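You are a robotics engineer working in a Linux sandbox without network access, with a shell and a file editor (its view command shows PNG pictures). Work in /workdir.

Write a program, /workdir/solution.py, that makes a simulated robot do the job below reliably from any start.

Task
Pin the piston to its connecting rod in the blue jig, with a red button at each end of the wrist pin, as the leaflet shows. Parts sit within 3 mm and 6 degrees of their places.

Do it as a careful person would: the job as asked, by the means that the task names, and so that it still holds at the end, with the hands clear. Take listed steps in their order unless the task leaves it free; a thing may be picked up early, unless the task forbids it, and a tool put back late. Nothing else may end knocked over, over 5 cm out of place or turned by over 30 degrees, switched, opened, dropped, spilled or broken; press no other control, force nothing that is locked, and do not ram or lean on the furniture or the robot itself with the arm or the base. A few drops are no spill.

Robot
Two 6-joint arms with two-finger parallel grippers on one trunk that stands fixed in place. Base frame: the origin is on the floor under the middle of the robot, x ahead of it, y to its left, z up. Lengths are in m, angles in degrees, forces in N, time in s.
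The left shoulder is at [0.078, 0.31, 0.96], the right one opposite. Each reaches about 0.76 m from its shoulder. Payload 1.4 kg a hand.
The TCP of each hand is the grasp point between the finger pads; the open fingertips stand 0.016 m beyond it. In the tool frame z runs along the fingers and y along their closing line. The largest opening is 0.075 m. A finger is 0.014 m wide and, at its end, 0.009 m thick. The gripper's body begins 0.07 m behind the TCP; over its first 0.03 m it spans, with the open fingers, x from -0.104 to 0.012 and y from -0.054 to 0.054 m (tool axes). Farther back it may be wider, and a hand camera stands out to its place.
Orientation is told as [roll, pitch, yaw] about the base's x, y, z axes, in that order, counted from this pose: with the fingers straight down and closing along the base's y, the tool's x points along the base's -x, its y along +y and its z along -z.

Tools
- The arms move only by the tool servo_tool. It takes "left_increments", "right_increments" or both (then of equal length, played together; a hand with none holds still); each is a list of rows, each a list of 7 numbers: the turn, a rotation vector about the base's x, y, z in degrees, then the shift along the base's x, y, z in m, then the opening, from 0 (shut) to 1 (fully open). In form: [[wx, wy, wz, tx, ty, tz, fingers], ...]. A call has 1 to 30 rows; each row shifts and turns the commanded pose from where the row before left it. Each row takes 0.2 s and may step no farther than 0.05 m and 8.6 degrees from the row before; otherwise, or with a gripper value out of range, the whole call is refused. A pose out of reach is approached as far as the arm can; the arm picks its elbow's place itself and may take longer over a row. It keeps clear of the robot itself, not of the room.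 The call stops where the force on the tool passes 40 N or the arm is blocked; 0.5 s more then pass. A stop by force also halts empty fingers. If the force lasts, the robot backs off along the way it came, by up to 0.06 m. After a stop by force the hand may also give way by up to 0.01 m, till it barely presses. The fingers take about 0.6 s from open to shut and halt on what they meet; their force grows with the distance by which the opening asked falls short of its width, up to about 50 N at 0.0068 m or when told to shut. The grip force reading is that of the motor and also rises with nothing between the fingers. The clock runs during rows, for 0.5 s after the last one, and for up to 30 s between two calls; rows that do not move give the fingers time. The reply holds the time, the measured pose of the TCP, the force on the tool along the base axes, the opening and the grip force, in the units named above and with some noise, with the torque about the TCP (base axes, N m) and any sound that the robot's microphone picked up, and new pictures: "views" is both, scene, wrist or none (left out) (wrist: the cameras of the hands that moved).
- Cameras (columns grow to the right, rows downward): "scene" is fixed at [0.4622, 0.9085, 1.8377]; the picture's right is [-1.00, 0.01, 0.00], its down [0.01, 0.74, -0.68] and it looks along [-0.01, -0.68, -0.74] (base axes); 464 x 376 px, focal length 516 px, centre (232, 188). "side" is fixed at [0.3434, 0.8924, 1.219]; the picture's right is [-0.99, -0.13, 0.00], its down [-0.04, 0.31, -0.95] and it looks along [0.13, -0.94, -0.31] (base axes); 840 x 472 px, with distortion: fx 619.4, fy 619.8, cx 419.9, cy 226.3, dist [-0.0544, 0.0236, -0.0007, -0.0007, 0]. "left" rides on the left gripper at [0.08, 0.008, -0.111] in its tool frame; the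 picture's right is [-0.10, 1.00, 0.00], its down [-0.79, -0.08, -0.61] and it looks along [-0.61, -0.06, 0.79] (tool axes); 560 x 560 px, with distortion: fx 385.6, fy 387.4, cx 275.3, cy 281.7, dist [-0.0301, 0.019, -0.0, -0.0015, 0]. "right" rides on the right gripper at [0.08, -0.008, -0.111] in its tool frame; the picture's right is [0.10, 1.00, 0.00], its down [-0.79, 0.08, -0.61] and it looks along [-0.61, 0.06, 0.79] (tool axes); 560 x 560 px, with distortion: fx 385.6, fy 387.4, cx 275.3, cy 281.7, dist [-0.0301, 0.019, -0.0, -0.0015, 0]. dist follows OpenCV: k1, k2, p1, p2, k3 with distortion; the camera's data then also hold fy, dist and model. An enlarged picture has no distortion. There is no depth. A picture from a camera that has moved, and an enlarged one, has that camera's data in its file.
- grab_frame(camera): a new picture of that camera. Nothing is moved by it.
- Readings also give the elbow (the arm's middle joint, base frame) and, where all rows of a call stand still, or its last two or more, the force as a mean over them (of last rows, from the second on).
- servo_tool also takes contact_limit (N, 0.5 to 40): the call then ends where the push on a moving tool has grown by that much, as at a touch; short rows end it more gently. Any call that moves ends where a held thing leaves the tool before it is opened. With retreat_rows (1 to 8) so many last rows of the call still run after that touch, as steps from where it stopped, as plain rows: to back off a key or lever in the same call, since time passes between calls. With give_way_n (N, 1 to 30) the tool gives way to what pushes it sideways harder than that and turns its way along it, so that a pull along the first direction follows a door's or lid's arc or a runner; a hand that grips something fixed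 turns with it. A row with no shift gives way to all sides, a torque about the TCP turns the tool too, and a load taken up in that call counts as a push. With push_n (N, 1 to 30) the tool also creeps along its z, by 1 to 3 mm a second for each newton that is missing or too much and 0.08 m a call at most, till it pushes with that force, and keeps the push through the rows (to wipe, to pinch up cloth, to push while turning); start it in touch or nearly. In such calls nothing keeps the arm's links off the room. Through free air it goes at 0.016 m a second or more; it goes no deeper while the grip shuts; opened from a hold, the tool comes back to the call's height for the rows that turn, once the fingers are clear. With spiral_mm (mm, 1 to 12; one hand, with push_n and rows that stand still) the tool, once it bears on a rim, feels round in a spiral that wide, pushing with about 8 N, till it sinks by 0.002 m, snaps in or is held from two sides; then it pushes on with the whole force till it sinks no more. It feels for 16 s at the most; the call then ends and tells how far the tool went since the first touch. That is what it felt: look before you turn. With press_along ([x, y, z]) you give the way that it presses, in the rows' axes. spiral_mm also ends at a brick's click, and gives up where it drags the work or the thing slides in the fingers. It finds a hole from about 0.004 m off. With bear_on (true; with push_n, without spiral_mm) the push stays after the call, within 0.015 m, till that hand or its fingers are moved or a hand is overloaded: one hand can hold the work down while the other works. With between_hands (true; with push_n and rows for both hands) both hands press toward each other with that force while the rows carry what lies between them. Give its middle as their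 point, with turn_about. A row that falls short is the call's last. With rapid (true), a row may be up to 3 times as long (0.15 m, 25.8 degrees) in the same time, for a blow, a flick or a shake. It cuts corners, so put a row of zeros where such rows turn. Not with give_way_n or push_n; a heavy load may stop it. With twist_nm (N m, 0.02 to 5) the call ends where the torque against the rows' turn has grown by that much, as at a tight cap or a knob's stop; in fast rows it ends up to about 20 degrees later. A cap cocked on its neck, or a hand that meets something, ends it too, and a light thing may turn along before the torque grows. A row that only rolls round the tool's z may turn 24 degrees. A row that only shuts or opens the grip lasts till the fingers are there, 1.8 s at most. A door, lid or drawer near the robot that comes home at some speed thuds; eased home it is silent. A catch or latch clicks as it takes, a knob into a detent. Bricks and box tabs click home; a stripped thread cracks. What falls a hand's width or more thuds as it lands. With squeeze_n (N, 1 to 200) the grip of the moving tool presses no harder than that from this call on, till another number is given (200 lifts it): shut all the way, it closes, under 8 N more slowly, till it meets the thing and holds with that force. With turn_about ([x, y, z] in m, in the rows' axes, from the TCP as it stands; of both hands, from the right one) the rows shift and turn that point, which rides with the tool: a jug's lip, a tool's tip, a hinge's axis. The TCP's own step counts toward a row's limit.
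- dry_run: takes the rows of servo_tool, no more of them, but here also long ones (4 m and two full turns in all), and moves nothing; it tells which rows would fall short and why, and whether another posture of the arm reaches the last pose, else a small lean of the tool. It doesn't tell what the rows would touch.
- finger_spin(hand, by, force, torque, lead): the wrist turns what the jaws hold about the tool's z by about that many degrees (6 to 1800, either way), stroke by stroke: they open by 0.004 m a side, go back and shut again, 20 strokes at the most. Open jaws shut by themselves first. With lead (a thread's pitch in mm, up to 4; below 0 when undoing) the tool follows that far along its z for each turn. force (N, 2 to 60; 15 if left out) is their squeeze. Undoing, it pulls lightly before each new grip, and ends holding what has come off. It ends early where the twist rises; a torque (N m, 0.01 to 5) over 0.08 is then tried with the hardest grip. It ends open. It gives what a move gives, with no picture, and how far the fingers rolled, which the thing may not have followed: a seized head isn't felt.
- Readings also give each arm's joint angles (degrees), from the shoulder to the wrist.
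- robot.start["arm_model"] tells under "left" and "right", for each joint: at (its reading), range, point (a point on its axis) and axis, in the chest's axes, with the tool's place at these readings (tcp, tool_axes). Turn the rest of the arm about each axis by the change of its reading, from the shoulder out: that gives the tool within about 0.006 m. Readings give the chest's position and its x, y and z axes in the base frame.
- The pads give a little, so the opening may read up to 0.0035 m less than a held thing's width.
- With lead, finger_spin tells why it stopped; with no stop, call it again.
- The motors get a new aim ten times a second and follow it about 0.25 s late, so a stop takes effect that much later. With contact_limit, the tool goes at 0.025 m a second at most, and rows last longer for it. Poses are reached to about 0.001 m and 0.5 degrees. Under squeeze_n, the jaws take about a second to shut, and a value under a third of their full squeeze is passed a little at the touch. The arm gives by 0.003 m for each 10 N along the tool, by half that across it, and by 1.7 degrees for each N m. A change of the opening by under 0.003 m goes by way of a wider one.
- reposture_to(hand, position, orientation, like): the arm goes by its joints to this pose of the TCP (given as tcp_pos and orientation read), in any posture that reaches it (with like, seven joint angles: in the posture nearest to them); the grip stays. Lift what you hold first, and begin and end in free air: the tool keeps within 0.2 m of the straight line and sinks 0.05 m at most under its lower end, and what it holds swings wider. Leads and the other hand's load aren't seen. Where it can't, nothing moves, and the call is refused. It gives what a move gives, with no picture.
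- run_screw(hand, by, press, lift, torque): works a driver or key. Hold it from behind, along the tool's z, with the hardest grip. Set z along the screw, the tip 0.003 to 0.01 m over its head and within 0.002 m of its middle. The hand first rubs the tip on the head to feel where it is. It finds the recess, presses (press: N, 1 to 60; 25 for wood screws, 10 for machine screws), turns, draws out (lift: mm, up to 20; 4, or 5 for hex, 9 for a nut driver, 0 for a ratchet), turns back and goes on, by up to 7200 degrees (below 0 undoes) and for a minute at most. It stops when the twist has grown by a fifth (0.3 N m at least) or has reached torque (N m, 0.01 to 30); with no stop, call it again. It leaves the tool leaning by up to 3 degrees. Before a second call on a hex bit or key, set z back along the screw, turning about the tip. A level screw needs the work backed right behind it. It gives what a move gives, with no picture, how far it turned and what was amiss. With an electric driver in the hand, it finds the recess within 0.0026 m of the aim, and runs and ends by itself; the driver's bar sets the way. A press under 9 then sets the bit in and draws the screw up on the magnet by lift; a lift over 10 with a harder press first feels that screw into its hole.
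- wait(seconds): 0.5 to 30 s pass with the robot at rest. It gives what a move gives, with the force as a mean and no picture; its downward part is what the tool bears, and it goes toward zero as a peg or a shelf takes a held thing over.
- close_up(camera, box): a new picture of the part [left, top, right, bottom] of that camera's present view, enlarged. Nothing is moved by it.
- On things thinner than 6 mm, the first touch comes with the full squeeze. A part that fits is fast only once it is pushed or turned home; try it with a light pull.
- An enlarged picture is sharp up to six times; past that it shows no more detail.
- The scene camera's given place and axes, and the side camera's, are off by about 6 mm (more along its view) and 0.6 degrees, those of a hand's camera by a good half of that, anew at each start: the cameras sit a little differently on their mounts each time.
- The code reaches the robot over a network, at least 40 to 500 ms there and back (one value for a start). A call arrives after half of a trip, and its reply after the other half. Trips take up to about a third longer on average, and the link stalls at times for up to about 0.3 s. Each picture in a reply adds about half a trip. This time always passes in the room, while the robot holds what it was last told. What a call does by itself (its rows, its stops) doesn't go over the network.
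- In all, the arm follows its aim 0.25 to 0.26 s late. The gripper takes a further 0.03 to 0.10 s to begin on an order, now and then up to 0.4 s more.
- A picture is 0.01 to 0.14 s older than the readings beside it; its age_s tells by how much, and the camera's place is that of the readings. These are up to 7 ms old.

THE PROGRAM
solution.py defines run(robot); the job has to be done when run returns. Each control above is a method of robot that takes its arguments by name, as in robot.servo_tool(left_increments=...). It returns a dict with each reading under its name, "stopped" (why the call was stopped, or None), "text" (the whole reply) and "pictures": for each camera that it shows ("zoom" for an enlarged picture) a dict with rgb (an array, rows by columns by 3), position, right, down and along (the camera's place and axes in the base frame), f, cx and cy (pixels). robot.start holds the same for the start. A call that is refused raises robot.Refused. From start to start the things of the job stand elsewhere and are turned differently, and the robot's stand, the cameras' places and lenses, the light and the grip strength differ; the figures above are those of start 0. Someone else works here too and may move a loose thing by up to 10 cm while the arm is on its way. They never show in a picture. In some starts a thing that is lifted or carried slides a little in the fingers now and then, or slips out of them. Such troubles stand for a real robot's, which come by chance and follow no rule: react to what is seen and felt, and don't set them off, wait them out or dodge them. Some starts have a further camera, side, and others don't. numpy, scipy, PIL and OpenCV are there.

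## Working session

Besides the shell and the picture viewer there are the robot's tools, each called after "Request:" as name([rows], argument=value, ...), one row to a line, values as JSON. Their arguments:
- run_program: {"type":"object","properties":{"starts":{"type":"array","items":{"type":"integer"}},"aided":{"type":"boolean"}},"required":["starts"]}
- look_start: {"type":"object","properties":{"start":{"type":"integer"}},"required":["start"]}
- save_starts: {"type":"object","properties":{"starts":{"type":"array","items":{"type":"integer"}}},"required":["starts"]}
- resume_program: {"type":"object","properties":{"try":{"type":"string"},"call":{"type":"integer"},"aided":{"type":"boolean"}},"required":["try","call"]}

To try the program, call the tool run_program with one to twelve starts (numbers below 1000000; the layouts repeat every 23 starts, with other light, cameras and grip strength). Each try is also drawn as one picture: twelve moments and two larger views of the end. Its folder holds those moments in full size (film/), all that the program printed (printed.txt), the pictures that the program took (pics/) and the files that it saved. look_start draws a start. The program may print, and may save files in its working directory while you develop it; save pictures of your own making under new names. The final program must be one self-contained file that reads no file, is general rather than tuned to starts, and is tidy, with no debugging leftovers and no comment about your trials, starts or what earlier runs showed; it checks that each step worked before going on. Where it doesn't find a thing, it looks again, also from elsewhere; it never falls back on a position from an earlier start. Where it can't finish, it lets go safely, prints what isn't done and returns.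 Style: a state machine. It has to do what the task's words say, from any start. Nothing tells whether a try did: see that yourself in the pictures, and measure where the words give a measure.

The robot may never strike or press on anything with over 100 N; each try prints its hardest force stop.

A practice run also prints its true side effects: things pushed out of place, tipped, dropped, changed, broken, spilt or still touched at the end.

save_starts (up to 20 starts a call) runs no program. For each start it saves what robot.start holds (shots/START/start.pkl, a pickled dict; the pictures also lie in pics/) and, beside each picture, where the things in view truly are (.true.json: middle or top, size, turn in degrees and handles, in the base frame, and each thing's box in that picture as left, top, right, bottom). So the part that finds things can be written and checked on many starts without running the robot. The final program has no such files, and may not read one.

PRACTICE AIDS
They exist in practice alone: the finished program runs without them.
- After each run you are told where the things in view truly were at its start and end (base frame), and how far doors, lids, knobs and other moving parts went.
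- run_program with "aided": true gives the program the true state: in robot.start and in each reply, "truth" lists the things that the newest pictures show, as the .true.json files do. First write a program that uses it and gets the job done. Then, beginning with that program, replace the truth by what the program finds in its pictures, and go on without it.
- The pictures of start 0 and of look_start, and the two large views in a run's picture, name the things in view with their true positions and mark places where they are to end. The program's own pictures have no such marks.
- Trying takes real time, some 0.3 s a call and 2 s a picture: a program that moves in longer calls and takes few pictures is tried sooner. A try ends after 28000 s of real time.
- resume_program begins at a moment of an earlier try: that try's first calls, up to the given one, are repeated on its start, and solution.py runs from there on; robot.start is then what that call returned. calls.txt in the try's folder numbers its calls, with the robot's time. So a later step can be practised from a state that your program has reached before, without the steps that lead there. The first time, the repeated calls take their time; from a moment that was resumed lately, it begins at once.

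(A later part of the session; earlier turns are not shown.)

```bash
cd /workdir && cat src/35_find.py src/40_kin.py
```

```text
# ---------------------------------------------------------------- finding things

class Kind:
    """A sort of thing: how it looks, how it can rest on a level surface, and the turns that leave it unchanged."""

    def __init__(self, name, shape, colour, probes, rests, pitch, twins=(np.eye(3),), levels=(), weight=0.0, balance=0.0):
        self.name, self.shape, self.colour, self.pitch = name, shape, colour, pitch * MM
        self.levels, self.weight, self.balance = levels, weight, balance * MM * X
        self.probes = np.array(probes, float) * MM
        self.rests = np.array([turn(Z, yaw) @ R for R, yaws in rests for yaw in yaws])
        self.heights = np.array([self.height(R) for R in self.rests])
        self.twins = np.array([pose(R=R) for R in twins])
        self.template = functools.cache(self.template)

    def height(self, R):
        return -(self.shape.corners @ R[2]).min()

    def template(self, key, count=56):
        """Points on the edges that show from the direction key, and the edges' directions."""
        S, sight = self.shape, unit(np.array(key, float))
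        camera = Node(pose(S.middle + 0.4 * sight, swing(Z, -sight)))
        blank = {'rgb': np.empty((1200, 1200, 0)), 'f': 800, 'cx': 600, 'cy': 600}
        outline = Outline(View(blank, camera), Node(pose(), S), most=3 * count)
        chosen, room = [], np.full(len(outline), np.inf)
        for _ in range(count):
            chosen.append(np.argmax(np.minimum(room, 999) * np.where(S.drawn[outline.edge], 0.7, 1)))
            room = np.minimum(room, np.linalg.norm(outline.pixels - outline.pixels[chosen[-1]], axis=1))
        return outline.local[chosen], unit(S.b - S.a)[outline.edge[chosen]]


def match_tile(view, kind, cells):
    """How well each way of resting on each of some neighbouring cells fits the view's edges and colours."""
    middle, lift = cells.mean(0), kind.heights[:, None, None] * Z
    sight = unit(view.camera.p - middle - lift[:, 0] - kind.rests @ kind.shape.middle)
    keys = np.rint(5 * np.einsum('kij,ki->kj', kind.rests, sight)).astype(int)
    points, tangents = np.array([kind.template(tuple(key)) for key in keys]).swapaxes(0, 1) @ kind.rests.swapaxes(1, 2)
    pixels = view.project(middle + lift + points)
    normals = (view.project(middle + lift + points + MM * tangents) - pixels)[..., ::-1] * [1, -1]
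    probes = view.project(middle + lift + kind.probes @ kind.rests.swapaxes(1, 2))
    anchor = middle + kind.heights.mean() * Z
    centre, places = view.project(anchor), view.project(cells - middle + anchor)
    depth = (cells - middle + anchor - view.camera.p) @ view.camera.T[:3, 2]
    level = int(np.clip(np.rint(0.65 * kind.pitch * view.f / depth.mean()), 2, 8))

    def carried(template):
        scale = (depth.mean() / depth).astype(np.float32)[:, None, None, None]
        return places.astype(np.float32)[:, None, None] + scale * (template - centre).astype(np.float32)

    return view.evidence(level, carried(pixels), normals).mean(2) + 0.4 * view.sample(view.colour(kind.colour), carried(probes)).mean(2)


def halo(view, kind, centres):
    """How much of its own colour would surround a thing at each of these places."""
    around = ring(circle(1.3 * kind.shape.radius, 12), 0) @ view.camera.T[:3, :3].T
    return view.sample(view.colour(kind.colour), view.project(centres[:, None] + around)).mean(1)


def candidates(views, kind, cells, screens, count):
    """The best resting poses on the cells (points on the surfaces that things may lie on)."""
    core = cells + kind.heights.mean() * Z
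    seen = np.array([view.sees(core, screens) for view in views])
    tones = np.array([view.sample(view.colour(kind.colour), view.project(core)) for view in views])
    likely = (seen * tones).sum(0) > 0.3 * np.maximum(seen.sum(0), 1)
    if kind.colour == 'red':
        halos = np.array([halo(view, kind, core[likely]) for view in views])
        likely[likely] = (seen[:, likely] * halos).sum(0) < 0.25 * seen[:, likely].sum(0)
    cells, seen = cells[likely], seen[:, likely]
    tiles = np.unique(np.floor(cells[:, :2] / 0.06), axis=0, return_inverse=True)[1].ravel()
    score, rest = np.zeros(len(cells)), np.zeros(len(cells), int)
    for tile in range(tiles.max(initial=-1) + 1):
        inside = np.flatnonzero(tiles == tile)
        total, weight = np.zeros((len(inside), len(kind.rests))), np.full(len(inside), 0.6)
        for i in np.argsort(-seen[:, inside].mean(1) + 0.5 * np.array([np.linalg.norm(v.camera.p - cells[inside[0]]) for v in views]))[:4]:
            shown = seen[i, inside]
            if shown.any():
                total[shown] += match_tile(views[i], kind, cells[inside[shown]])
                weight += shown
        score[inside], rest[inside] = total.max(1) / weight, total.argmax(1)
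    poses = []
    while len(poses) < count and score.max(initial=0) > 0:
        i = score.argmax()
        poses.append(pose(cells[i] + kind.heights[rest[i]] * Z, kind.rests[rest[i]]))
        score[np.linalg.norm(cells - cells[i], axis=1) < 1.9 * kind.pitch] = 0
    return poses


def hue(views, body, kind, screens):
    """The share of the body's probe points that show its colour."""
    points = apply(body.T, kind.probes)
    values = np.concatenate([view.sample(view.colour(kind.colour), view.project(points[view.sees(points, screens)])) for view in views])
    return float(values.mean()) if len(values) else 0.0


def find(views, kind, cells, screens=(), doubt=spread([4, 4, 3], 6), count=5):
    """Poses of a thing of this kind with their quality, the best first. The cameras are taken as right."""
    found = []
    for T in candidates(views, kind, cells, screens, count):
        body, belief = Node(T, kind.shape), Belief()
        belief.reset(body, doubt)
        near = sorted(views, key=lambda v: np.linalg.norm(v.camera.p - body.p) - v.sees(apply(T, kind.probes), screens).mean())[:4]
        outlines = belief.fit(near, [body], screens)
        found.append((agreement(outlines, 0.2) * min(1, 0.5 + hue(near, body, kind, screens)), body.T))
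    return sorted(found, key=lambda f: -f[0])


def lattice(low, high, pitch, z):
    axes = [np.arange(a, b + pitch / 2, pitch) for a, b in zip(low, high)]
    return np.stack(np.meshgrid(*axes, [z], indexing='ij'), -1).reshape(-1, 3)


def yaws(period, step):
    return np.arange(0, period, step)


FLAT, FLIP = np.eye(3), turn(X, 180)
ROUND = [turn(Z, spin) @ R for R in (FLAT, FLIP) for spin in yaws(360, 15)]
JIG = Kind('jig', jig_shape(), 'blue', [(x, y, 12) for x in (10, 45, 80) for y in (-45, 45)] + [(x, y, 50) for x in (130, 205) for y in (-30, 30)],
           [(FLAT, yaws(360, 5))], 10, levels=(12.2, 51.4))
CRADLE = Kind('cradle', cradle_shape(), 'grey', [(x, y, 8) for x in (-36, 20) for y in (-48, 0, 48)], [(FLAT, yaws(360, 6))], 6, levels=(9,))
STRIP = Kind('strip', strip_shape(), 'grey', [(x, y, 8) for x in (-52, -20, 20, 52) for y in (-11, 11)], [(FLAT, yaws(180, 5))], 5, levels=(7.6,))
PISTON = Kind('piston', piston_shape(), 'grey', [(x, *yz) for x in (-30, 5) for yz in circle(35, 4)],
              [(turn(X, roll), yaws(360, 12)) for roll in yaws(180, 18)] + [(turn(Y, tilt), yaws(180, 12)) for tilt in (-90, 90)],
              8, [FLAT, FLIP], weight=4.8, balance=-16)
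ROD = Kind('rod', rod_shape(), 'grey', [(x, 0, 7) for x in (22, 45, 70, 95, 110)] + [(145, y, 12) for y in (-36, 36)],
           [(FLAT, yaws(360, 4))], 6, [FLAT, FLIP], weight=5.6, balance=105)
PIN = Kind('pin', plug_shape(11.7, 31.5, 1.5, 7.5), 'any', [(0, 0, 0)], [(FLAT, [0]), (turn(Y, 90), yaws(180, 10))], 4, ROUND, weight=1.2)
BUTTON = Kind('button', plug_shape(11.6, 9, 1.2, 2.5), 'red', [(*xy, 0) for xy in circle(7, 4)],
              [(FLAT, [0]), (turn(Y, 90), yaws(180, 15)), (turn(Y, 27), yaws(360, 30))], 3, ROUND, weight=0.15)


# ---------------------------------------------------------------- kinematics

class Chain:
    """The six live joints of an arm: a turret, three parallel hinges and two crossed wrist axes."""

    def __init__(self, start, side):
        model = start['arm_model'][side]
        limits = np.radians(model['range'])
        self.live = np.flatnonzero(limits[:, 1] > limits[:, 0])
        self.limits = limits[self.live]
        chest = pose(start['chest position'], np.array(start['chest axes']).T)
        self.points = apply(chest, np.array(model['point'])[self.live])
        self.axes = unit(np.array(model['axis'])[self.live] @ chest[:3, :3].T)
        self.tool = chest @ pose(model['tcp'], square_up(np.array(model['tool_axes']).T))
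        self.tool, self.points, self.axes = self.forward(-np.radians(model['at'])[self.live])
        self.axes = np.round(self.axes)
        self.points[1:, 1] = self.points[0, 1]
        self.points[4:] = self.points[5]
        self.wrist = apply(inv(self.tool), self.points[5])

    def forward(self, q):
        """The tool's pose and each joint's point and axis."""
        T, points, axes = np.eye(4), [], []
        for point, axis, a in zip(self.points, self.axes, q):
            points.append(apply(T, point))
            axes.append(T[:3, :3] @ axis)
            R = cv2.Rodrigues(axis * a)[0]
            T = T @ pose(point - R @ point, R)
        return T @ self.tool, np.array(points), np.array(axes)

    def inverse(self, T):
        """Joint angles for one or many poses, and their margin: degrees from a limit, or steps of 2.2 mm from full stretch."""
        wrist = T[..., :3, :3] @ self.wrist + T[..., :3, 3]
        out = wrist - self.points[0]
        yaw = np.arctan2(out[..., 1], out[..., 0])
        back = Rotation.from_rotvec(-np.multiply.outer(yaw.ravel(), Z)).as_matrix().reshape(*yaw.shape, 3, 3)
        R, roll = back @ T[..., :3, :3] @ self.tool[:3, :3].T, self.axes[5]
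        sign = np.cross(roll, self.axes[4])[2]
        v, u = sign * R @ roll, sign * roll @ R
        pitch = np.arctan2(-v[..., 0], -v[..., 2]) % (2 * np.pi)
        flat = (self.points - self.points[0]) @ [1j, 0, 1]
        upper, fore, hand = np.diff(flat[1:5])
        span = out[..., 2] + 1j * np.hypot(out[..., 0], out[..., 1]) - hand * np.exp(1j * pitch) - flat[1]
        bend = np.arccos(np.clip((abs(span) ** 2 - abs(upper) ** 2 - abs(fore) ** 2) / abs(2 * upper * fore), -1, 1))
        elbow = bend + np.angle(upper / fore)
        shoulder = np.angle(span / (upper + fore * np.exp(1j * elbow)))
        q = np.stack([yaw * self.axes[0, 2], shoulder, elbow, pitch - shoulder - elbow, np.arccos(np.clip(sign * v @ roll, -1, 1)),
                      np.arctan2(-u @ np.cross(roll, Z), u[..., 2])], -1)
        room = np.minimum(q - self.limits[:, 0], self.limits[:, 1] - q).min(-1)
        room = np.degrees(np.minimum(room, np.pi / 2 - abs(q[..., 4] - np.pi / 2) - 0.25))
        return q, np.minimum(room, (abs(upper) + abs(fore) - abs(span) - 3 * MM) / (2.2 * MM))


class Joints(Node):
    """The tool's pose by the joint readings q and their unknown offsets."""

    def __init__(self, arm, parent):
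        super().__init__(np.zeros(6), None, parent)
        self.q, self.forward = np.zeros(6), functools.lru_cache(maxsize=32)(arm.forward)

    @property
    def state(self):
        return self.forward(tuple(self.q + self.owner.value))

    @property
    def local(self):
        return self.state[0]

    def step(self, change):
        self.value = self.value + change

    def towards(self, value):
        return value - self.value

    def slopes(self, points, directions):
        base = self.parent.T
        places, axes = apply(base, self.state[1]), self.state[2] @ base[:3, :3].T
        return np.cross(points, directions) @ axes.T - directions @ np.cross(axes, places).T
```

```bash
cd /workdir && cat src/50_world.py
```

```text
# ---------------------------------------------------------------- the workplace

TABLE = 0.73
REGION = np.array([(0.2, -0.55), (0.8, 0.6)])  # the part of the table that the arms can touch
PLINTH = (0.16, 0.93)  # front and top of the plate on which the arms stand
CELL = 0.01
SURVEYS = [[(0.36, 0.18, 1.02, -25, -28), (0.47, 0.29, 0.98, -85, -22), (0.34, 0.07, 0.99, 35, -22), (0.28, 0.26, 1.02, 0, -12)],
           [(0.40, 0.10, 1.00, -15, -20), (0.42, 0.33, 1.00, -50, -15), (0.44, 0.14, 0.98, 60, -25), (0.27, 0.10, 0.97, -20, -10)]]
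REST = (0.24, 0.33, 1.01, 0, -12)  # these are the left hand's; the right hand's are their mirror images


def stance(arm, x, y, z, course, lean):
    g = 1 if arm.side == 'left' else -1
    return tool((x, g * y, z), g * course, lean)


def level(T, z=TABLE):
    return pose([*T[:2, 3], z], turn(Z, heading(T[:3, 0])))


class Thing(Node):
    def __init__(self, kind, T):
        super().__init__(T, kind.shape)
        self.kind, self.fitted, self.missing = kind, False, False


class Ground:
    """Where the table is bare, and how far each place is from things that are not known by name."""

    def __init__(self, views, things):
        self.size = np.rint((REGION[1] - REGION[0]) / CELL).astype(int) + 1
        cells = lattice(*REGION, CELL, TABLE)
        seen = np.array([view.sees(cells, things) for view in views])
        self.bare = (seen & self.wood(views, cells)).any(0).reshape(self.size)
        self.bare = ndimage.binary_opening(self.bare, np.ones((2, 2)))
        covered = self.footprints(things)
        self.bare |= covered
        on_table = self.footprint(cells[ndimage.binary_opening(self.bare, iterations=2).ravel()])
        solid = seen.any(0).reshape(self.size) & ~self.bare & ~ndimage.binary_dilation(covered) & np.maximum.accumulate(on_table, 0)
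        solid = ndimage.binary_opening(solid, np.ones((2, 2)))
        self.open = on_table & np.maximum.accumulate(self.bare[::-1], 0)[::-1]
        depth, layers = ndimage.distance_transform_edt(solid), []
        for k in range(32):
            points = cells[solid.ravel()] + k * CELL * Z
            solid[solid] = ~(np.array([view.sees(points) for view in views]) & self.wood(views, points)).any(0)
            layers.append(solid & (k < 10 + 1.5 * depth))
        self.wall = REGION[0, 1] + CELL * ((self.bare.sum(0) > 5).argmax() - 0.5)
        self.room = (ndimage.distance_transform_edt(~np.stack(layers, 2)) - 0.5) * CELL

    @staticmethod
    def wood(views, points):
        return np.array([view.sample(view.colour('wood'), view.project(points)) > 0.5 for view in views])

    def index(self, points):
        return np.moveaxis((points - [*REGION[0], TABLE]) / CELL, -1, 0)

    def footprint(self, points):
        mask = np.zeros(self.size, np.uint8)
        return cv2.fillConvexPoly(mask, cv2.convexHull(np.rint(self.index(points)[1::-1].T).astype(np.int32)), 1) > 0

    def footprints(self, things):
        return np.any([self.footprint(apply(t.T, t.shape.corners)) for t in things], 0)

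    def read(self, grid, points):
        return ndimage.map_coordinates(grid.astype(float), self.index(points)[:grid.ndim], order=1, mode='nearest')

    def distance(self, points):
        """How far the points are from clutter, from the wall at the table's right end and from the plinth."""
        return np.min([self.read(self.room, points), points[:, 1] - self.wall, (points[:, ::2] - PLINTH).max(1)], 0)


class World:
    """The arms and the things on the table, kept up to date with the hands' cameras."""

    def __init__(self, robot):
        self.robot, self.belief = robot, Belief()
        self.arms = [Arm(robot, self.belief, side) for side in ('left', 'right')]
        self.things, self.ground = [], None

    def other(self, arm):
        return self.arms[arm is self.arms[0]]

    def all(self, kind):
        return [thing for thing in self.things if thing.kind is kind]

    @property
    def jig(self):
        return self.all(JIG)[0]

    def add(self, kind, T):
        thing = Thing(kind, T)
        self.things.append(thing)
        self.set_down(thing, T)
        return thing

    def set_down(self, thing, T, doubt=spread([8, 8, 3], 5)):
        thing.parent, thing.value = None, level(T) if thing.kind.levels else T
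        self.belief.reset(thing, spread([30, 30, 0.2], [0.05, 0.05, 10]) if thing.kind.levels else doubt)

    def take(self, arm, thing, seen, grip):
        """The fingers have shut on a thing that was seen at a pose, and have drawn it straight between them."""
        T, closing = inv(arm.hand.T) @ seen, grip[:3, 1]
        middle = apply(T, grip[:3, 3])
        R = swing(T[:3, :3] @ closing, Y) @ T[:3, :3]
        thing.parent, thing.value = arm.hand, pose(middle * [1, 0, 1] - R @ grip[:3, 3], R)
        self.belief.reset(thing, hinged(spread([2, 0.6, 2], [1.5, 4, 1.5]), thing.value[:3, 3]))
        arm.held, arm.bearing = thing, True

    def doubt(self, part):
        """Allow for a part having slid in the fingers or been nudged."""
        for thing in self.things:
            if thing.parent is not None:
                self.belief.loosen(thing, hinged(spread([1, 0.15, 1], [0.4, 2, 0.4]), thing.value[:3, 3]))
            elif thing is part:
                self.belief.loosen(thing, spread([1.5, 1.5, 0.3], 1.5))
            elif thing.fitted:
                self.belief.loosen(thing, spread([0.3, 0.3, 0.1], 0.3))

    def forget(self, thing):
        self.things.remove(thing)
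        self.belief.drop(thing)

    def picture(self, arm, focus=None, radius=0.085):
        """A view from the arm's camera, enlarged about a point if one is given."""
        other = self.other(arm)
        screens = [arm.hand, other.hand, Node(pose(), Balls(other.balls(other.q)[-23:] + [0, 0, 0, 0.004]))]
        if focus is None:
            return View(self.robot.grab_frame(camera=arm.side)['pictures'][arm.side], arm.camera, screens, arm.tint)
        lens = self.robot.start['pictures'][arm.side]
        q, size = apply(inv(arm.camera.T), focus), np.array(lens['rgb'].shape[1::-1])
        half = np.clip(lens['f'] * radius / q[2], size.min() / 10, size.min() / 2)
        centre = np.clip([lens['cx'], lens['cy']] + lens['f'] * q[:2] / q[2], half, size - half)
        box = np.rint([*(centre - half), *(centre + half)]).astype(int).tolist()
        return View(self.robot.close_up(camera=arm.side, box=box)['pictures']['zoom'], arm.camera, screens, arm.tint, (focus, 1.25 * radius))

    def cells(self, kind, others, low=REGION[0], high=REGION[1]):
        """The places between low and high where a thing of this kind could lie."""
        table = lattice(np.maximum(low, REGION[0]), np.minimum(high, REGION[1]), kind.pitch, TABLE)
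        cells = [table]
        for stand in others if not kind.levels else ():
            near = table[np.linalg.norm(table - apply(stand.T, stand.shape.middle), axis=1) < stand.shape.radius]
            cells += [near[stand.distance(near + (z - 1) * MM * Z) < 0] + z * MM * Z for z in stand.kind.levels]
        cells = np.vstack(cells)
        for thing in others:
            core = cells + kind.heights.mean() * Z
            near = np.flatnonzero(np.linalg.norm(core - apply(thing.T, thing.shape.middle), axis=1) < thing.shape.radius)
            cells = np.delete(cells, near[thing.distance(core[near]) < (-0.007 if thing.kind.levels else 0.004)], 0)
        around = cells[:, None] + ring(circle(min(kind.shape.radius, 0.06) + 0.012, 10), 0)
        return cells[(self.ground.read(self.ground.bare, around).mean(1) > 0.45) & (self.ground.read(self.ground.open, cells) > 0.5)]

    # ------------------------------------------------------------ the survey

    def snapshot(self, arm):
        """A view that stays valid when the arm has moved on."""
        view = self.picture(arm)
        hand = Node(arm.hand.value, arm.hand.shape, arm.joints.under(arm.base))
        self.belief.reset(hand, SLACK)
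        view.camera, view.screens = arm.camera.under(hand), [hand] + [screen.frozen() for screen in view.screens[1:]]
        if arm.tint is None:
            arm.tint = view.tint
            self.belief.fit([view], [hand])
        return view

    def sight_jig(self, views):
        """Find the jig in single views, as the cameras' places are only roughly known at first."""
        belief, cells = self.belief, lattice(*REGION, JIG.pitch, TABLE)
        sights = [(quality, inv(view.camera.T) @ T, view) for view in views
                  for quality, T in find([view], JIG, cells, doubt=spread([10, 10, 15], 3), count=2)[:1]]
        sights.sort(key=lambda sight: -sight[0])
        if not sights or sights[0][0] < 0.45:
            raise Setback('the jig was not seen')
        jig = self.add(JIG, sights[0][2].camera.T @ sights[0][1])
        prior = belief.save()
        for quality, T, view in sights:
            before, tries = belief.save(), []
            for aligned in (False, True):
                if aligned:
                    belief.align(jig, view.camera, T)
                tries.append((agreement(belief.fit([view], [jig], prior=before if aligned else None), 0.05), belief.save()))
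                belief.restore(before)
                if tries[0][0] > max(quality, 0.6):
                    break
            belief.restore(max(tries + [(0.6, before)], key=lambda t: t[0])[1])
        belief.fit(views, [jig], prior=prior)
        return prior

    def take_stock(self, views):
        """Find the things that are missing from the list in the views of a survey."""
        belief = self.belief
        if self.things:
            prior = belief.save()
            for view in views:
                self.correct([view])
            belief.P = prior[1]
            for thing in self.correct(views, prior):
                if not thing.fitted and thing.kind is not JIG:
                    self.forget(thing)
            prior = None
        else:
            prior = self.sight_jig(views)
        for kinds in ((PISTON, CRADLE, STRIP, ROD), (BUTTON, BUTTON, PIN)):
            self.ground = Ground(views, self.things)
            for kind in kinds:
                if len(self.all(kind)) < kinds.count(kind):
                    found = find(views, kind, self.cells(kind, self.things), self.things)
                    if found and found[0][0] > 0.47:
                        self.add(kind, found[0][1])
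            belief.fit(views, self.things, self.things, prior=prior and belief.extended(prior))
            prior = None
        self.ground = Ground(views, self.things)
        for view in views:
            belief.drop(view.screens[0])

    # ------------------------------------------------------------ keeping track

    def correct(self, views, prior=None):
        """Fit all things to the views; returns those that are plainly not where they were thought to be."""
        belief, bodies, astray = self.belief, list(self.things), []
        before = belief.save()
        while True:
            if prior or len(views) == 1:
                outlines = belief.fit(views, bodies, self.things, prior=prior)
            else:
                for view in views:
                    belief.fit([view], bodies, self.things, reaches=(9, 4))
                outlines = belief.fit(views, bodies, self.things, reaches=(5, 3), prior=before)
            for body in bodies:
                own = [o for o in outlines if o.body is body]
                body.shown, body.quality = sum(o.share for o in own), agreement(own)
                body.missing &= body.quality < 0.6
            worst = min((b for b in bodies if b.shown > 0.25), key=lambda b: b.quality, default=None)
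            if worst is None or worst.quality > 0.42:
                return astray
            belief.restore(before)
            bodies.remove(worst)
            astray.append(worst)

    def retrace(self, thing, views):
        """Look for a thing that has moved, first close by and then farther off."""
        belief, before = self.belief, self.belief.save()
        for sag in (0, 12, -12, 25, -25, 40, -40) if thing.parent else (0,):
            thing.value = pose(R=turn(Y, sag)) @ thing.value
            belief.loosen(thing, hinged(spread([4, 0.5, 4], [2, 7, 2]), thing.value[:3, 3]) if thing.parent else spread(4, 7))
            outlines = belief.fit(views, [thing], self.things)
            if agreement(outlines, 0.05) > 0.55 and hue(views, thing, thing.kind, ()) > 0.5:
                return True
            belief.restore(before)
        if thing.parent or thing.fitted:
            return False
        others = [t for t in self.things if t is not thing]
        found = find(views, thing.kind, self.cells(thing.kind, others, thing.p[:2] - 0.13, thing.p[:2] + 0.13), others)
        if not found or found[0][0] < 0.52:
            return False
        self.set_down(thing, found[0][1])
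        belief.fit(views, [thing], self.things)
        return True

    def likeliest(self, thing, poses, views):
        """Put a thing at that one of some poses which the views bear out best."""
        def support(T):
            thing.value = T
            outlines = [o for o in (Outline(view, thing, self.things) for view in views) if len(o) >= 8]
            for o in outlines:
                o.search(3 * o.grain)
            return sum(o.share * (o.agreement() - 0.5) for o in outlines)

        self.set_down(thing, max(poses, key=support), spread([0.5, 0.5, 1.5], 1))

    def look(self, *views):
        """Bring the state up to date; returns the things that were not found."""
        astray = [thing for thing in self.correct(views) if thing.kind is not JIG]
        for thing in astray:
            thing.missing = not self.retrace(thing, views)
        return [thing for thing in astray if thing.missing]
```

```bash
cd /workdir && cat src/45_arm.py src/60_plan.py
```

```text
# ---------------------------------------------------------------- an arm

PLAY = np.radians([0.18, 0.95, 0.49, 0.5, 0.36, 0.28])  # how far the aim has to lead a joint to overcome its friction
SHAKE = np.outer(np.linspace(2.3, 0.85, 12) * (-1) ** np.arange(12), PLAY * [1, 1, -1, -1, 1, 1])  # dies away in the middle of that play
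LEVERS = np.array([0.55, 0.55, 0.55, 0.4, 0.35, 0.33])  # roughly how far the hand goes for each radian
STIFFNESS = np.array([80, 80, 80, 10, 10, 10.0])  # N m per radian
SLACK = spread(1.3, 0.2)
FULL_OPENING = 75.0


def tool(p, course, lean):
    """A hand's pose: fingers down, then leaned (below 0: pointing ahead) and turned to a course."""
    return pose(p, turn(Z, course) @ turn(Y, lean) @ np.diag([-1.0, 1, -1]))


def camera_pose(picture):
    return pose(picture['position'], square_up(np.c_[picture['right'], picture['down'], picture['along']]))


def string(a, b, radius, count):
    return np.c_[np.linspace(a, b, count), np.full(count, radius)]


@functools.lru_cache(maxsize=32)
def hand_balls(width):
    """Points and balls on the gripper, its camera and the wrist, in the tool frame."""
    h, balls = width / 2, []
    for z in (16, 11, 5.7, -1, -9, -18, -27, -36, -46, -54, -61):
        back, inner, outer = (np.interp(z, (-61, -46, 5.7, 16), row) for row in ((-98, -94, -33, -9), (2, 2, 0.5, 0), (26, 26, 9, 9)))
        balls += [(x, g * (h + y), z, 0) for g in (1, -1) for y in (inner, outer) for x in np.linspace(back, 6.5, 2 + int(-back / 16))]
    balls += [(x, y, -62, 7) for x in np.linspace(-92, 4, 7) for y in np.linspace(-h - 16, h + 16, 5)]
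    balls += [(x, y, -85, 16) for x in np.linspace(-90, -2, 5) for y in (-40, 0, 40)]
    return np.vstack([balls, string((20, 0, -118), (70, 0, -118), 7, 5), string((88, -8, -118), (88, 8, -118), 12, 2),
                      string((-44, 0, -120), (-44, 0, -185), 34, 3)]) * MM


class Arm:
    """One arm: where its hand truly is, and how to move it despite its soft, sticky joints."""

    def __init__(self, robot, belief, side):
        self.robot, self.belief, self.side, self.chain = robot, belief, side, Chain(robot.start, side)
        self.base = Node(pose())
        self.joints = Joints(self.chain, self.base)
        self.hand = Node(pose(), None, self.joints)
        attitude = Rotation.from_euler('xyz', robot.start[side + '_orientation'], degrees=True).as_matrix()
        reading = pose(robot.start[side + '_tcp_pos'], attitude @ tool((0, 0, 0), 0, 0)[:3, :3])
        self.camera = Node(inv(reading) @ camera_pose(robot.start['pictures'][side]), None, self.hand)
        belief.reset(self.base, spread(2.5, 0.2))
        belief.reset(self.joints, np.diag(np.radians([0.7, 1.2, 1.8, 2, 1.8, 2]) ** 2))
        belief.reset(self.hand, SLACK)
        belief.reset(self.camera, spread(3, 0.45))
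        self.read(robot.start)
        self.aim, self.bias, self.opening = self.q, np.zeros(6), FULL_OPENING
        self.held, self.bearing, self.tint = None, False, None

    @property
    def q(self):
        return self.joints.q

    @property
    def touching(self):
        return abs(self.force[2] + (self.held.kind.weight if self.bearing else 0)) > 2.8 or np.linalg.norm(self.force[:2]) > 12

    def read(self, reply):
        q = np.radians(reply[self.side + '_joint angles'])[self.chain.live]
        keep = np.exp(-abs(q - self.q).sum() / 0.5)
        self.joints.q, self.width = q, reply[self.side + '_width'] / MM
        self.force = np.array(reply[self.side + '_contact_force'])
        self.leaning = any(self.side in line and 'leant' in line for line in reply.get('text', '').splitlines())
        self.hand.shape = hand_shape(round(2 * self.width) / 2)
        self.hand.value = moved(pose(), keep * gap(pose(), self.hand.value))
        self.belief.loosen(self.hand, (1 - keep ** 2) * SLACK + spread(0.25, 0.04), keep)

    def solve(self, T):
        """The joint readings that put the hand at T, and their margin (degrees)."""
        q, margin = self.chain.inverse(inv(self.base.T) @ T @ inv(self.hand.value))
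        return q - self.joints.value, margin

    def pose_at(self, q):
        return self.base.T @ self.chain.forward(q + self.joints.value)[0] @ self.hand.value

    def link_balls(self, q):
        points = apply(self.base.T, self.chain.forward(q + self.joints.value)[1])
        return np.vstack([string(points[1], points[2], 0.05, 5)[1:], string(points[2], points[3], 0.045, 6), string(points[3], points[4], 0.042, 3)])

    def balls(self, q, width=None):
        balls = hand_balls(round(self.width if width is None else width))
        return np.vstack([np.c_[apply(self.pose_at(q), balls[:, :3]), balls[:, 3]], self.link_balls(q)])

    def give(self, q, force, point):
        """How far the aim has to lead the joints to exert a force at a point of the tool frame."""
        T, points, axes = self.chain.forward(q + self.joints.value)
        return np.cross(axes, apply(T, point) - points) @ force / STIFFNESS

    def lead(self, q):
        """The lead at which the joints would rest at q without friction."""
        if not self.bearing:
            return self.bias
        return self.bias + self.give(q, self.held.kind.weight * Z, apply(self.held.value, self.held.kind.balance))

    def drive(self, aims, opening=None):
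        self.opening = self.opening if opening is None else opening
        aims = np.clip(aims, *(self.chain.limits + np.radians([0.5, -0.5])).T)
        poses, rows = [self.chain.forward(q)[0] for q in (self.aim, *aims)], []
        for step in map(gap, poses, poses[1:]):
            parts = 1 + int(max(np.linalg.norm(step[:3]) / 0.048, np.linalg.norm(step[3:]) / 0.145))
            rows += [[*np.degrees(step[3:] / parts).tolist(), *(step[:3] / parts).tolist(), float(self.opening / FULL_OPENING)]] * parts
        for last in range(len(rows) % 30 or 30, len(rows) + 1, 30):
            reply = self.robot.servo_tool(**{self.side + '_increments': rows[max(last - 30, 0):last]}, give_way_n=30)
            self.read(reply)
            if reply['stopped'] or 'out of reach' in reply['text']:
                self.aim = self.q + (self.bias if reply['stopped'] else self.lead(self.q))
                raise Setback(f"the {self.side} arm was stopped: {reply['stopped'] or 'out of reach'}")
        self.aim = aims[-1]

    def follow(self, stations, pace=30.0, opening=None, force=None, point=(0, 0, 0)):
        """Go smoothly through joint positions at up to pace mm a row, and shake off the joints' friction at the end.

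        With a force the hand is expected to touch something, and presses on it at a point of the tool frame."""
        stations = np.array([self.q, *stations])
        marks = np.r_[0, np.cumsum(np.linalg.norm(np.diff(stations, axis=0) * LEVERS, axis=1) + 1e-9)]
        part = np.linspace(0, 1, 3 + int(1.5 * marks[-1] / (pace * MM)))
        path = np.stack([np.interp(marks[-1] * part ** 2 * (3 - 2 * part), marks, joint) for joint in stations.T], 1)
        push = 0 if force is None else self.give(path[-1], np.asarray(force, float), point)
        way, aims = np.zeros(6), []
        for last, q in zip(path, path[1:]):
            way = np.clip(way + (q - last) / np.radians(0.3), -1, 1)
            aims.append(q + self.lead(q) + way * PLAY)
        rest = path[-1] + self.lead(path[-1]) + push
        self.drive([*aims, *(rest + SHAKE), rest], opening)
        miss = path[-1] - self.q
        if self.leaning or force is None and self.touching and np.linalg.norm(miss * LEVERS) > 0.025:
            self.drive(aims[len(aims) // 2:][::-1])
            raise Setback(f'the {self.side} arm has met something')
        if force is None and not self.touching:
            excess = self.bias + 0.8 * miss
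            self.bias = np.clip(excess, -0.008, 0.008)
            self.aim = self.aim - (excess - self.bias)

    def nudge(self, T, force=None, point=(0, 0, 0)):
        """A short, exact move of the hand to T."""
        q, margin = self.solve(T)
        if margin < 0:
            raise Setback(f'the {self.side} arm cannot reach its aim')
        self.follow([q], 8, force=force, point=point)

    def press(self, force, point=(0, 0, 0)):
        """Exert a force from where the hand stands."""
        self.follow([self.q], force=force, point=point)

    def set_fingers(self, width):
        """Work the fingers while the arm stays as it is."""
        self.drive([self.q + self.lead(self.q) + 0.03 * (-1) ** k * PLAY for k in range(8)], width)


# ---------------------------------------------------------------- grips and routes

class Grip:
    """The hand's pose in a thing's frame, and the thing's width between the fingers (mm)."""

    def __init__(self, T, width, cost=0.0):
        self.T, self.width, self.cost = T, width, cost
        self.opening = min(round(width + 16), FULL_OPENING)


def pinch(contact, closing, pointing, depth, width, cost):
    """The grip whose fingertips reach depth beyond a point midway between the pads."""
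    return Grip(pose((contact + (depth - 16) * pointing) * MM, np.c_[np.cross(closing, pointing), closing, pointing]), width, cost)


def fan(contact, closing, depth, width, slants, cost=0.0):
    """Grips from above, slanted about the closing line, with the hand either way round."""
    return [pinch(np.array(contact), g * closing, turn(closing, a) @ -Z, depth, width, cost + (a / 60) ** 2) for a in slants for g in (1, -1)]


def plug_grips(lowest):
    """Grips on a round part that leave it free below the level lowest."""
    grips = []
    for a in (0, 15, 25, 35, 45, 55, 65, 75, 90):
        s, c = np.sin(np.radians(a)), np.cos(np.radians(a))
        depth = np.clip(7 * c / max(s, 0.1), 6, 12)
        grips += fan((0, 0, lowest + depth * c + 7 * s), Y, depth, 23.3, [a])
    return grips


def slants(most):
    return np.arange(-most, most + 1, 10)


def encloses(kind, grip):
    """Whether the hand fits round the thing."""
    balls = hand_balls(round(grip.width + 5))
    return (kind.shape.distance(apply(grip.T, balls[:, :3])) > balls[:, 3] - 0.5 * MM).all()


GRIPS = {BUTTON: plug_grips(-1.5), PIN: plug_grips(11),
         PISTON: fan((-9.5, 0, 26), X, 12, 57.4, slants(60)) + fan((2, 0, 43), Y, 7, 38.2, range(-40, 71, 10), 2),
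         ROD: fan((90, 0, 2), Y, 8, 24.7, slants(50)) + fan((70, 0, 2), Y, 8, 23, slants(50), 2)
         + fan((149.2, -42, 4.5), X, 7, 49.6, range(0, 61, 10), 3) + fan((149.2, 42, 4.5), X, 7, 49.6, range(0, -61, -10), 3)}
LYING = [(turn(Y, 90), yaws(180, 30), 4)]
PARKING = {BUTTON: [(FLAT, [0], 0), (turn(Y, 15), yaws(360, 45), 2)] + LYING, PIN: [(FLAT, [0], 0)] + LYING,
           PISTON: [(turn(X, roll), yaws(360, 30), roll > 0) for roll in (0, 65, 90, 115)], ROD: [(FLAT, yaws(360, 20), 0)]}
HOVER = 0.05


def nearest(kind, T, goal):
    """The pose that looks the same as goal and is turned least from T."""
    if len(kind.twins) > 2:
        return pose(goal[:3, 3], swing(T[:3, 2], np.sign(T[:3, 2] @ goal[:3, 2]) * goal[:3, 2]) @ T[:3, :3])
    return max(goal @ kind.twins, key=lambda twin: np.trace(twin.T[:3, :3] @ T[:3, :3]))


def backed(T, distance):
    """A hand's pose drawn back and up."""
    return moved(T, distance * unit(Z - T[:3, 2]))


def overlap(balls, others):
    """The least distance between two sets of balls."""
    return (cdist(balls[:, :3], others[:, :3]) - balls[:, 3:] - others[:, 3]).min()


class Planner:
    """Chooses grips, places to change grip, places to look from and ways between them."""

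    def __init__(self, world):
        self.world = world

    def clearance(self, balls, skip=()):
        """How far the balls stay from the table and from what stands on it."""
        points, radii = balls[:, :3], balls[:, 3]
        least = (np.minimum(points[:, 2] - TABLE + 0.002, self.world.ground.distance(points)) - radii).min()
        for thing in self.world.things:
            near = np.linalg.norm(points - apply(thing.T, thing.shape.middle), axis=1) - radii < thing.shape.radius + min(least, 0.04)
            if near.any() and thing not in skip:
                least = min(least, (thing.distance(points[near]) - radii[near]).min())
        return least

    def bulk(self, arm, q):
        """Balls on the arm and on what it holds."""
        if arm.held is None:
            return arm.balls(q)
        corners = arm.held.shape.corners
        corners = apply(arm.pose_at(q) @ arm.held.value, corners[::1 + len(corners) // 70])
        return np.vstack([np.c_[corners, np.zeros(len(corners))], arm.balls(q)])

    # ------------------------------------------------------------ from grip to grip

    def parking(self, thing):
        """Poses on bare table in which the thing could be put down, with their costs."""
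        kind, ground = thing.kind, self.world.ground
        free = ground.bare & ground.open & ~ground.footprints([t for t in self.world.things if t is not thing])
        room = ndimage.distance_transform_edt(np.pad(free, 1))[1:-1, 1:-1] * CELL
        cells, spots = lattice(*REGION, CELL, TABLE), []
        ease = np.minimum(room.ravel() - min(kind.shape.radius, 0.06), 0.06) - 0.1 * abs(cells[:, 0] - 0.42) - 0.03 * abs(cells[:, 1])
        ease[(room.ravel() < min(kind.shape.radius, 0.045) + 0.02) | (cells[:, 0] > 0.66)] = -np.inf
        while len(spots) < 14 and ease.max() > -np.inf:
            spots.append(cells[ease.argmax()])
            ease[np.linalg.norm(cells - spots[-1], axis=1) < 0.07] = -np.inf
        stops, corners = [], kind.shape.corners[::1 + len(kind.shape.corners) // 60]
        for spot, (rest, turns, cost) in itertools.product(spots, PARKING[kind]):
            for yaw in turns:
                R = turn(Z, yaw) @ rest
                T = pose(spot - R @ kind.shape.middle * [1, 1, 0] + kind.height(R) * Z, R)
                margin = ground.read(room, apply(T, corners)).min()
                if margin > 0.018:
                    stops.append((T, cost + 60 * max(0.05 - margin, 0)))
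        return stops

    def cramp(self, arm, thing, T, width, shifts):
        """The cost of having the hand at T and at some shifts from it, for want of room."""
        q, margins = arm.solve(np.array([backed(T, HOVER), backed(T, 0.02)] + [moved(T, shift) for shift in shifts]))
        if margins.min() < 2:
            return np.inf
        least = min(self.clearance(arm.balls(joints, width), [thing]) - spare for joints, spare in zip(q, [0.008, 0.003] + [0] * len(shifts)))
        return np.inf if least < -0.002 else 6 * ramp(least, 0.008, -0.002) ** 2

    def route(self, thing, goal, entry, shunned=()):
        """The easiest legs (arm, grip, pose taken at, pose left at) that bring a thing to its goal.

        It comes in from the shift entry. If an arm holds it, the first leg keeps that grip."""
        arms, kind, grips = self.world.arms, thing.kind, [grip for grip in GRIPS[thing.kind] if encloses(thing.kind, grip)]
        holder = next((arm for arm in arms if arm.held is thing), None)
        if holder:
            grips.append(Grip(inv(thing.value), holder.width))
        poses, fees = (np.array(column) for column in zip((thing.T, 0), (goal, 0), *self.parking(thing)))
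        hands = kind.twins @ np.array([grip.T for grip in grips])[:, None]
        margins = np.array([[arm.solve(T @ hands)[1] for arm in arms] for T in poses])
        slope = (poses[:, None, None, 2] * hands[..., 2]).sum(-1)
        costs = 4 * ramp(margins, 20, 3) ** 2 + np.array([grip.cost for grip in grips])[:, None] + fees[:, None, None, None]
        costs[(margins < 3) | (slope[:, None] > -0.3)] = np.inf
        checked = np.zeros(costs.shape, bool)
        if holder:
            costs[:, :, -1] += np.where(np.array(arms) == holder, 0, np.inf)[:, None]
            costs[0], checked[0] = np.inf, True
            costs[0, arms.index(holder), -1, 0] = 0
        for arm, T in shunned:
            costs[0, arms.index(arm)] += 4 * (np.abs(thing.T @ hands - T).max((2, 3)) < 0.2)
        best = costs.min(3).reshape(len(poses), -1)
        for _ in range(3000):
            legs = self.cheapest(best, bool(holder))
            visits = [(stop, *divmod(hold, len(grips))) for start, end, hold in legs for stop in (start, end)]
            visits = [(*visit, costs[visit].argmin()) for visit in visits]
            fresh = [visit for visit in visits if not checked[visit]]
            if not fresh:
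                return [(arms[a], grips[g], poses[i] @ kind.twins[k], poses[j] @ kind.twins[m])
                        for (i, a, g, k), (j, _, _, m) in zip(visits[::2], visits[1::2])]
            for visit in fresh:
                stop, a, g, k = visit
                width, shifts = (grips[g].width + 10, [entry, 0 * Z]) if stop == 1 else (grips[g].opening, [0 * Z])
                costs[visit] += self.cramp(arms[a], thing, poses[stop] @ hands[g, k], width, shifts)
                checked[visit], best[stop, a * len(grips) + g] = True, costs[stop, a, g].min()
        raise Setback(f'no way was found to bring the {kind.name} to its place')

    @staticmethod
    def cheapest(costs, held):
        """Legs (from stop, to stop, hold) from stop 0 to stop 1, given the cost of each hold at each stop."""
        reached, history, totals = np.r_[0, np.full(len(costs) - 1, np.inf)], [], []
        for _ in range(5):
            taking = reached[:, None] + costs
            leaving = taking.min(0) + costs + 6
            history.append((taking, leaving))
            reached = leaving.min(1)
            totals.append(reached[1])
            reached[:2] = np.inf
            if min(totals) < reached.min(initial=np.inf) + 6:
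                break
        if min(totals) == np.inf:
            raise Setback('no grip that is within reach leads to the jig')
        legs, end = [], 1
        for taking, leaving in history[np.argmin(totals)::-1]:
            hold = leaving[end].argmin()
            legs.insert(0, (taking[:, hold].argmin(), end, hold))
            end = legs[0][0]
        return legs

    # ------------------------------------------------------------ from place to place

    def way(self, arm, goal):
        """Joint positions that lead to goal, and by how much they fall short of the room wanted."""
        other, ends, options = self.world.other(arm), np.array([arm.q, goal]), [[goal]]
        poses = [arm.pose_at(q) for q in ends]
        tucked = arm.solve(stance(arm, *REST))[0] * [0, 1, 1, 1, 1, 0]
        for rise in (0.03, 0.07, 0.12, 0.18):
            top = max(T[2, 3] for T in poses) + rise - 0.03
            raised, margins = arm.solve(np.array([moved(T, np.clip(top - T[2, 3], rise / 2, 0.16) * Z) for T in poses]))
            first, last = np.where(margins[:, None] > 2, raised, ends)
            options += [[first, last, goal], [first, *(tucked + q * [1, 0, 0, 0, 0, 0] for q in ends), last, goal]]
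        blocker, outcomes = self.bulk(other, other.q), []

        def room(q):
            balls = self.bulk(arm, q)
            return min(self.clearance(balls, [arm.held]), overlap(balls, blocker) - 0.035)

        spare = np.array([room(arm.q), max(room(goal), 0)])
        for stations in sorted(options, key=len):
            stations, lack = np.array([arm.q, *stations]), 0.005 * (len(stations) > 3)
            path = np.vstack([np.linspace(a, b, 2 + int(abs(b - a).max() / 0.06))[1:] for a, b in zip(stations, stations[1:])])
            for q in path:
                wanted = min(0.028, *(spare - 0.003 + 0.06 * abs(q - ends).max(1)))
                lack = max(lack, wanted - room(q))
                if lack > min([0.05] + [o[1] for o in outcomes]):
                    break
            outcomes.append((list(stations[1:]), lack))
            if lack <= 0.001 + 0.004 * (len(stations) > 4):
                break
        return min(outcomes, key=lambda outcome: outcome[1])

    def lookout(self, arm, points, busy=(), shunned=()):
        """Joint positions from which the arm's camera sees the points well, beside the other arm's busy positions."""
        other, focus = self.world.other(arm), points.mean(0)
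        blockers = [self.bulk(other, q) for q in busy or [other.q]]
        screens = [Node(pose(), Balls(other.balls(q)[-62:])) for q in busy] + [Node(other.pose_at(q), other.hand.shape) for q in busy]
        screens += [thing for thing in self.world.things if thing is not other.held]
        spots = np.array(list(itertools.product(yaws(360, 15), (22, 32, 44, 58), (0.24, 0.29, 0.36, 0.45))))
        sights = np.array([turn(Z, course) @ turn(Y, dip) @ X for course, dip, _ in spots])
        poses = np.array([tool((0, 0, 0), course, dip - 70) for course, dip, _ in spots])
        eyes = focus - sights * spots[:, 2:]
        poses[:, :3, 3] = eyes - poses[:, :3, :3] @ arm.camera.value[:3, 3]
        joints, margins = arm.solve(poses)
        costs = 4 * spots[:, 2] + spots[:, 1] / 80 + ramp(margins, 15, 4) + 0.15 * abs(joints - arm.q).max(1) + np.where(margins < 4, np.inf, 0)
        for eye in [apply(other.pose_at(q), other.camera.value[:3, 3]) for q in busy[-1:]] + list(shunned):
            costs += 2.5 * (sights @ unit(focus - eye)) ** 2
        best, choice = np.inf, None
        for i in np.argsort(costs):
            if costs[i] >= best:
                break
            balls = arm.balls(joints[i], FULL_OPENING)
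            if self.clearance(balls) > 0.03 and min(overlap(balls, blocker) for blocker in blockers) > 0.09:
                line = np.linspace(eyes[i], focus, 12)[:-2]
                hidden = np.any([screen.hides(points, eyes[i], 0.0) for screen in screens], 0).mean()
                cost = costs[i] + 3 * hidden + 3 * (self.world.ground.distance(line).min() < 0.005)
                if cost < best:
                    best, choice = cost, joints[i]
        return choice
```

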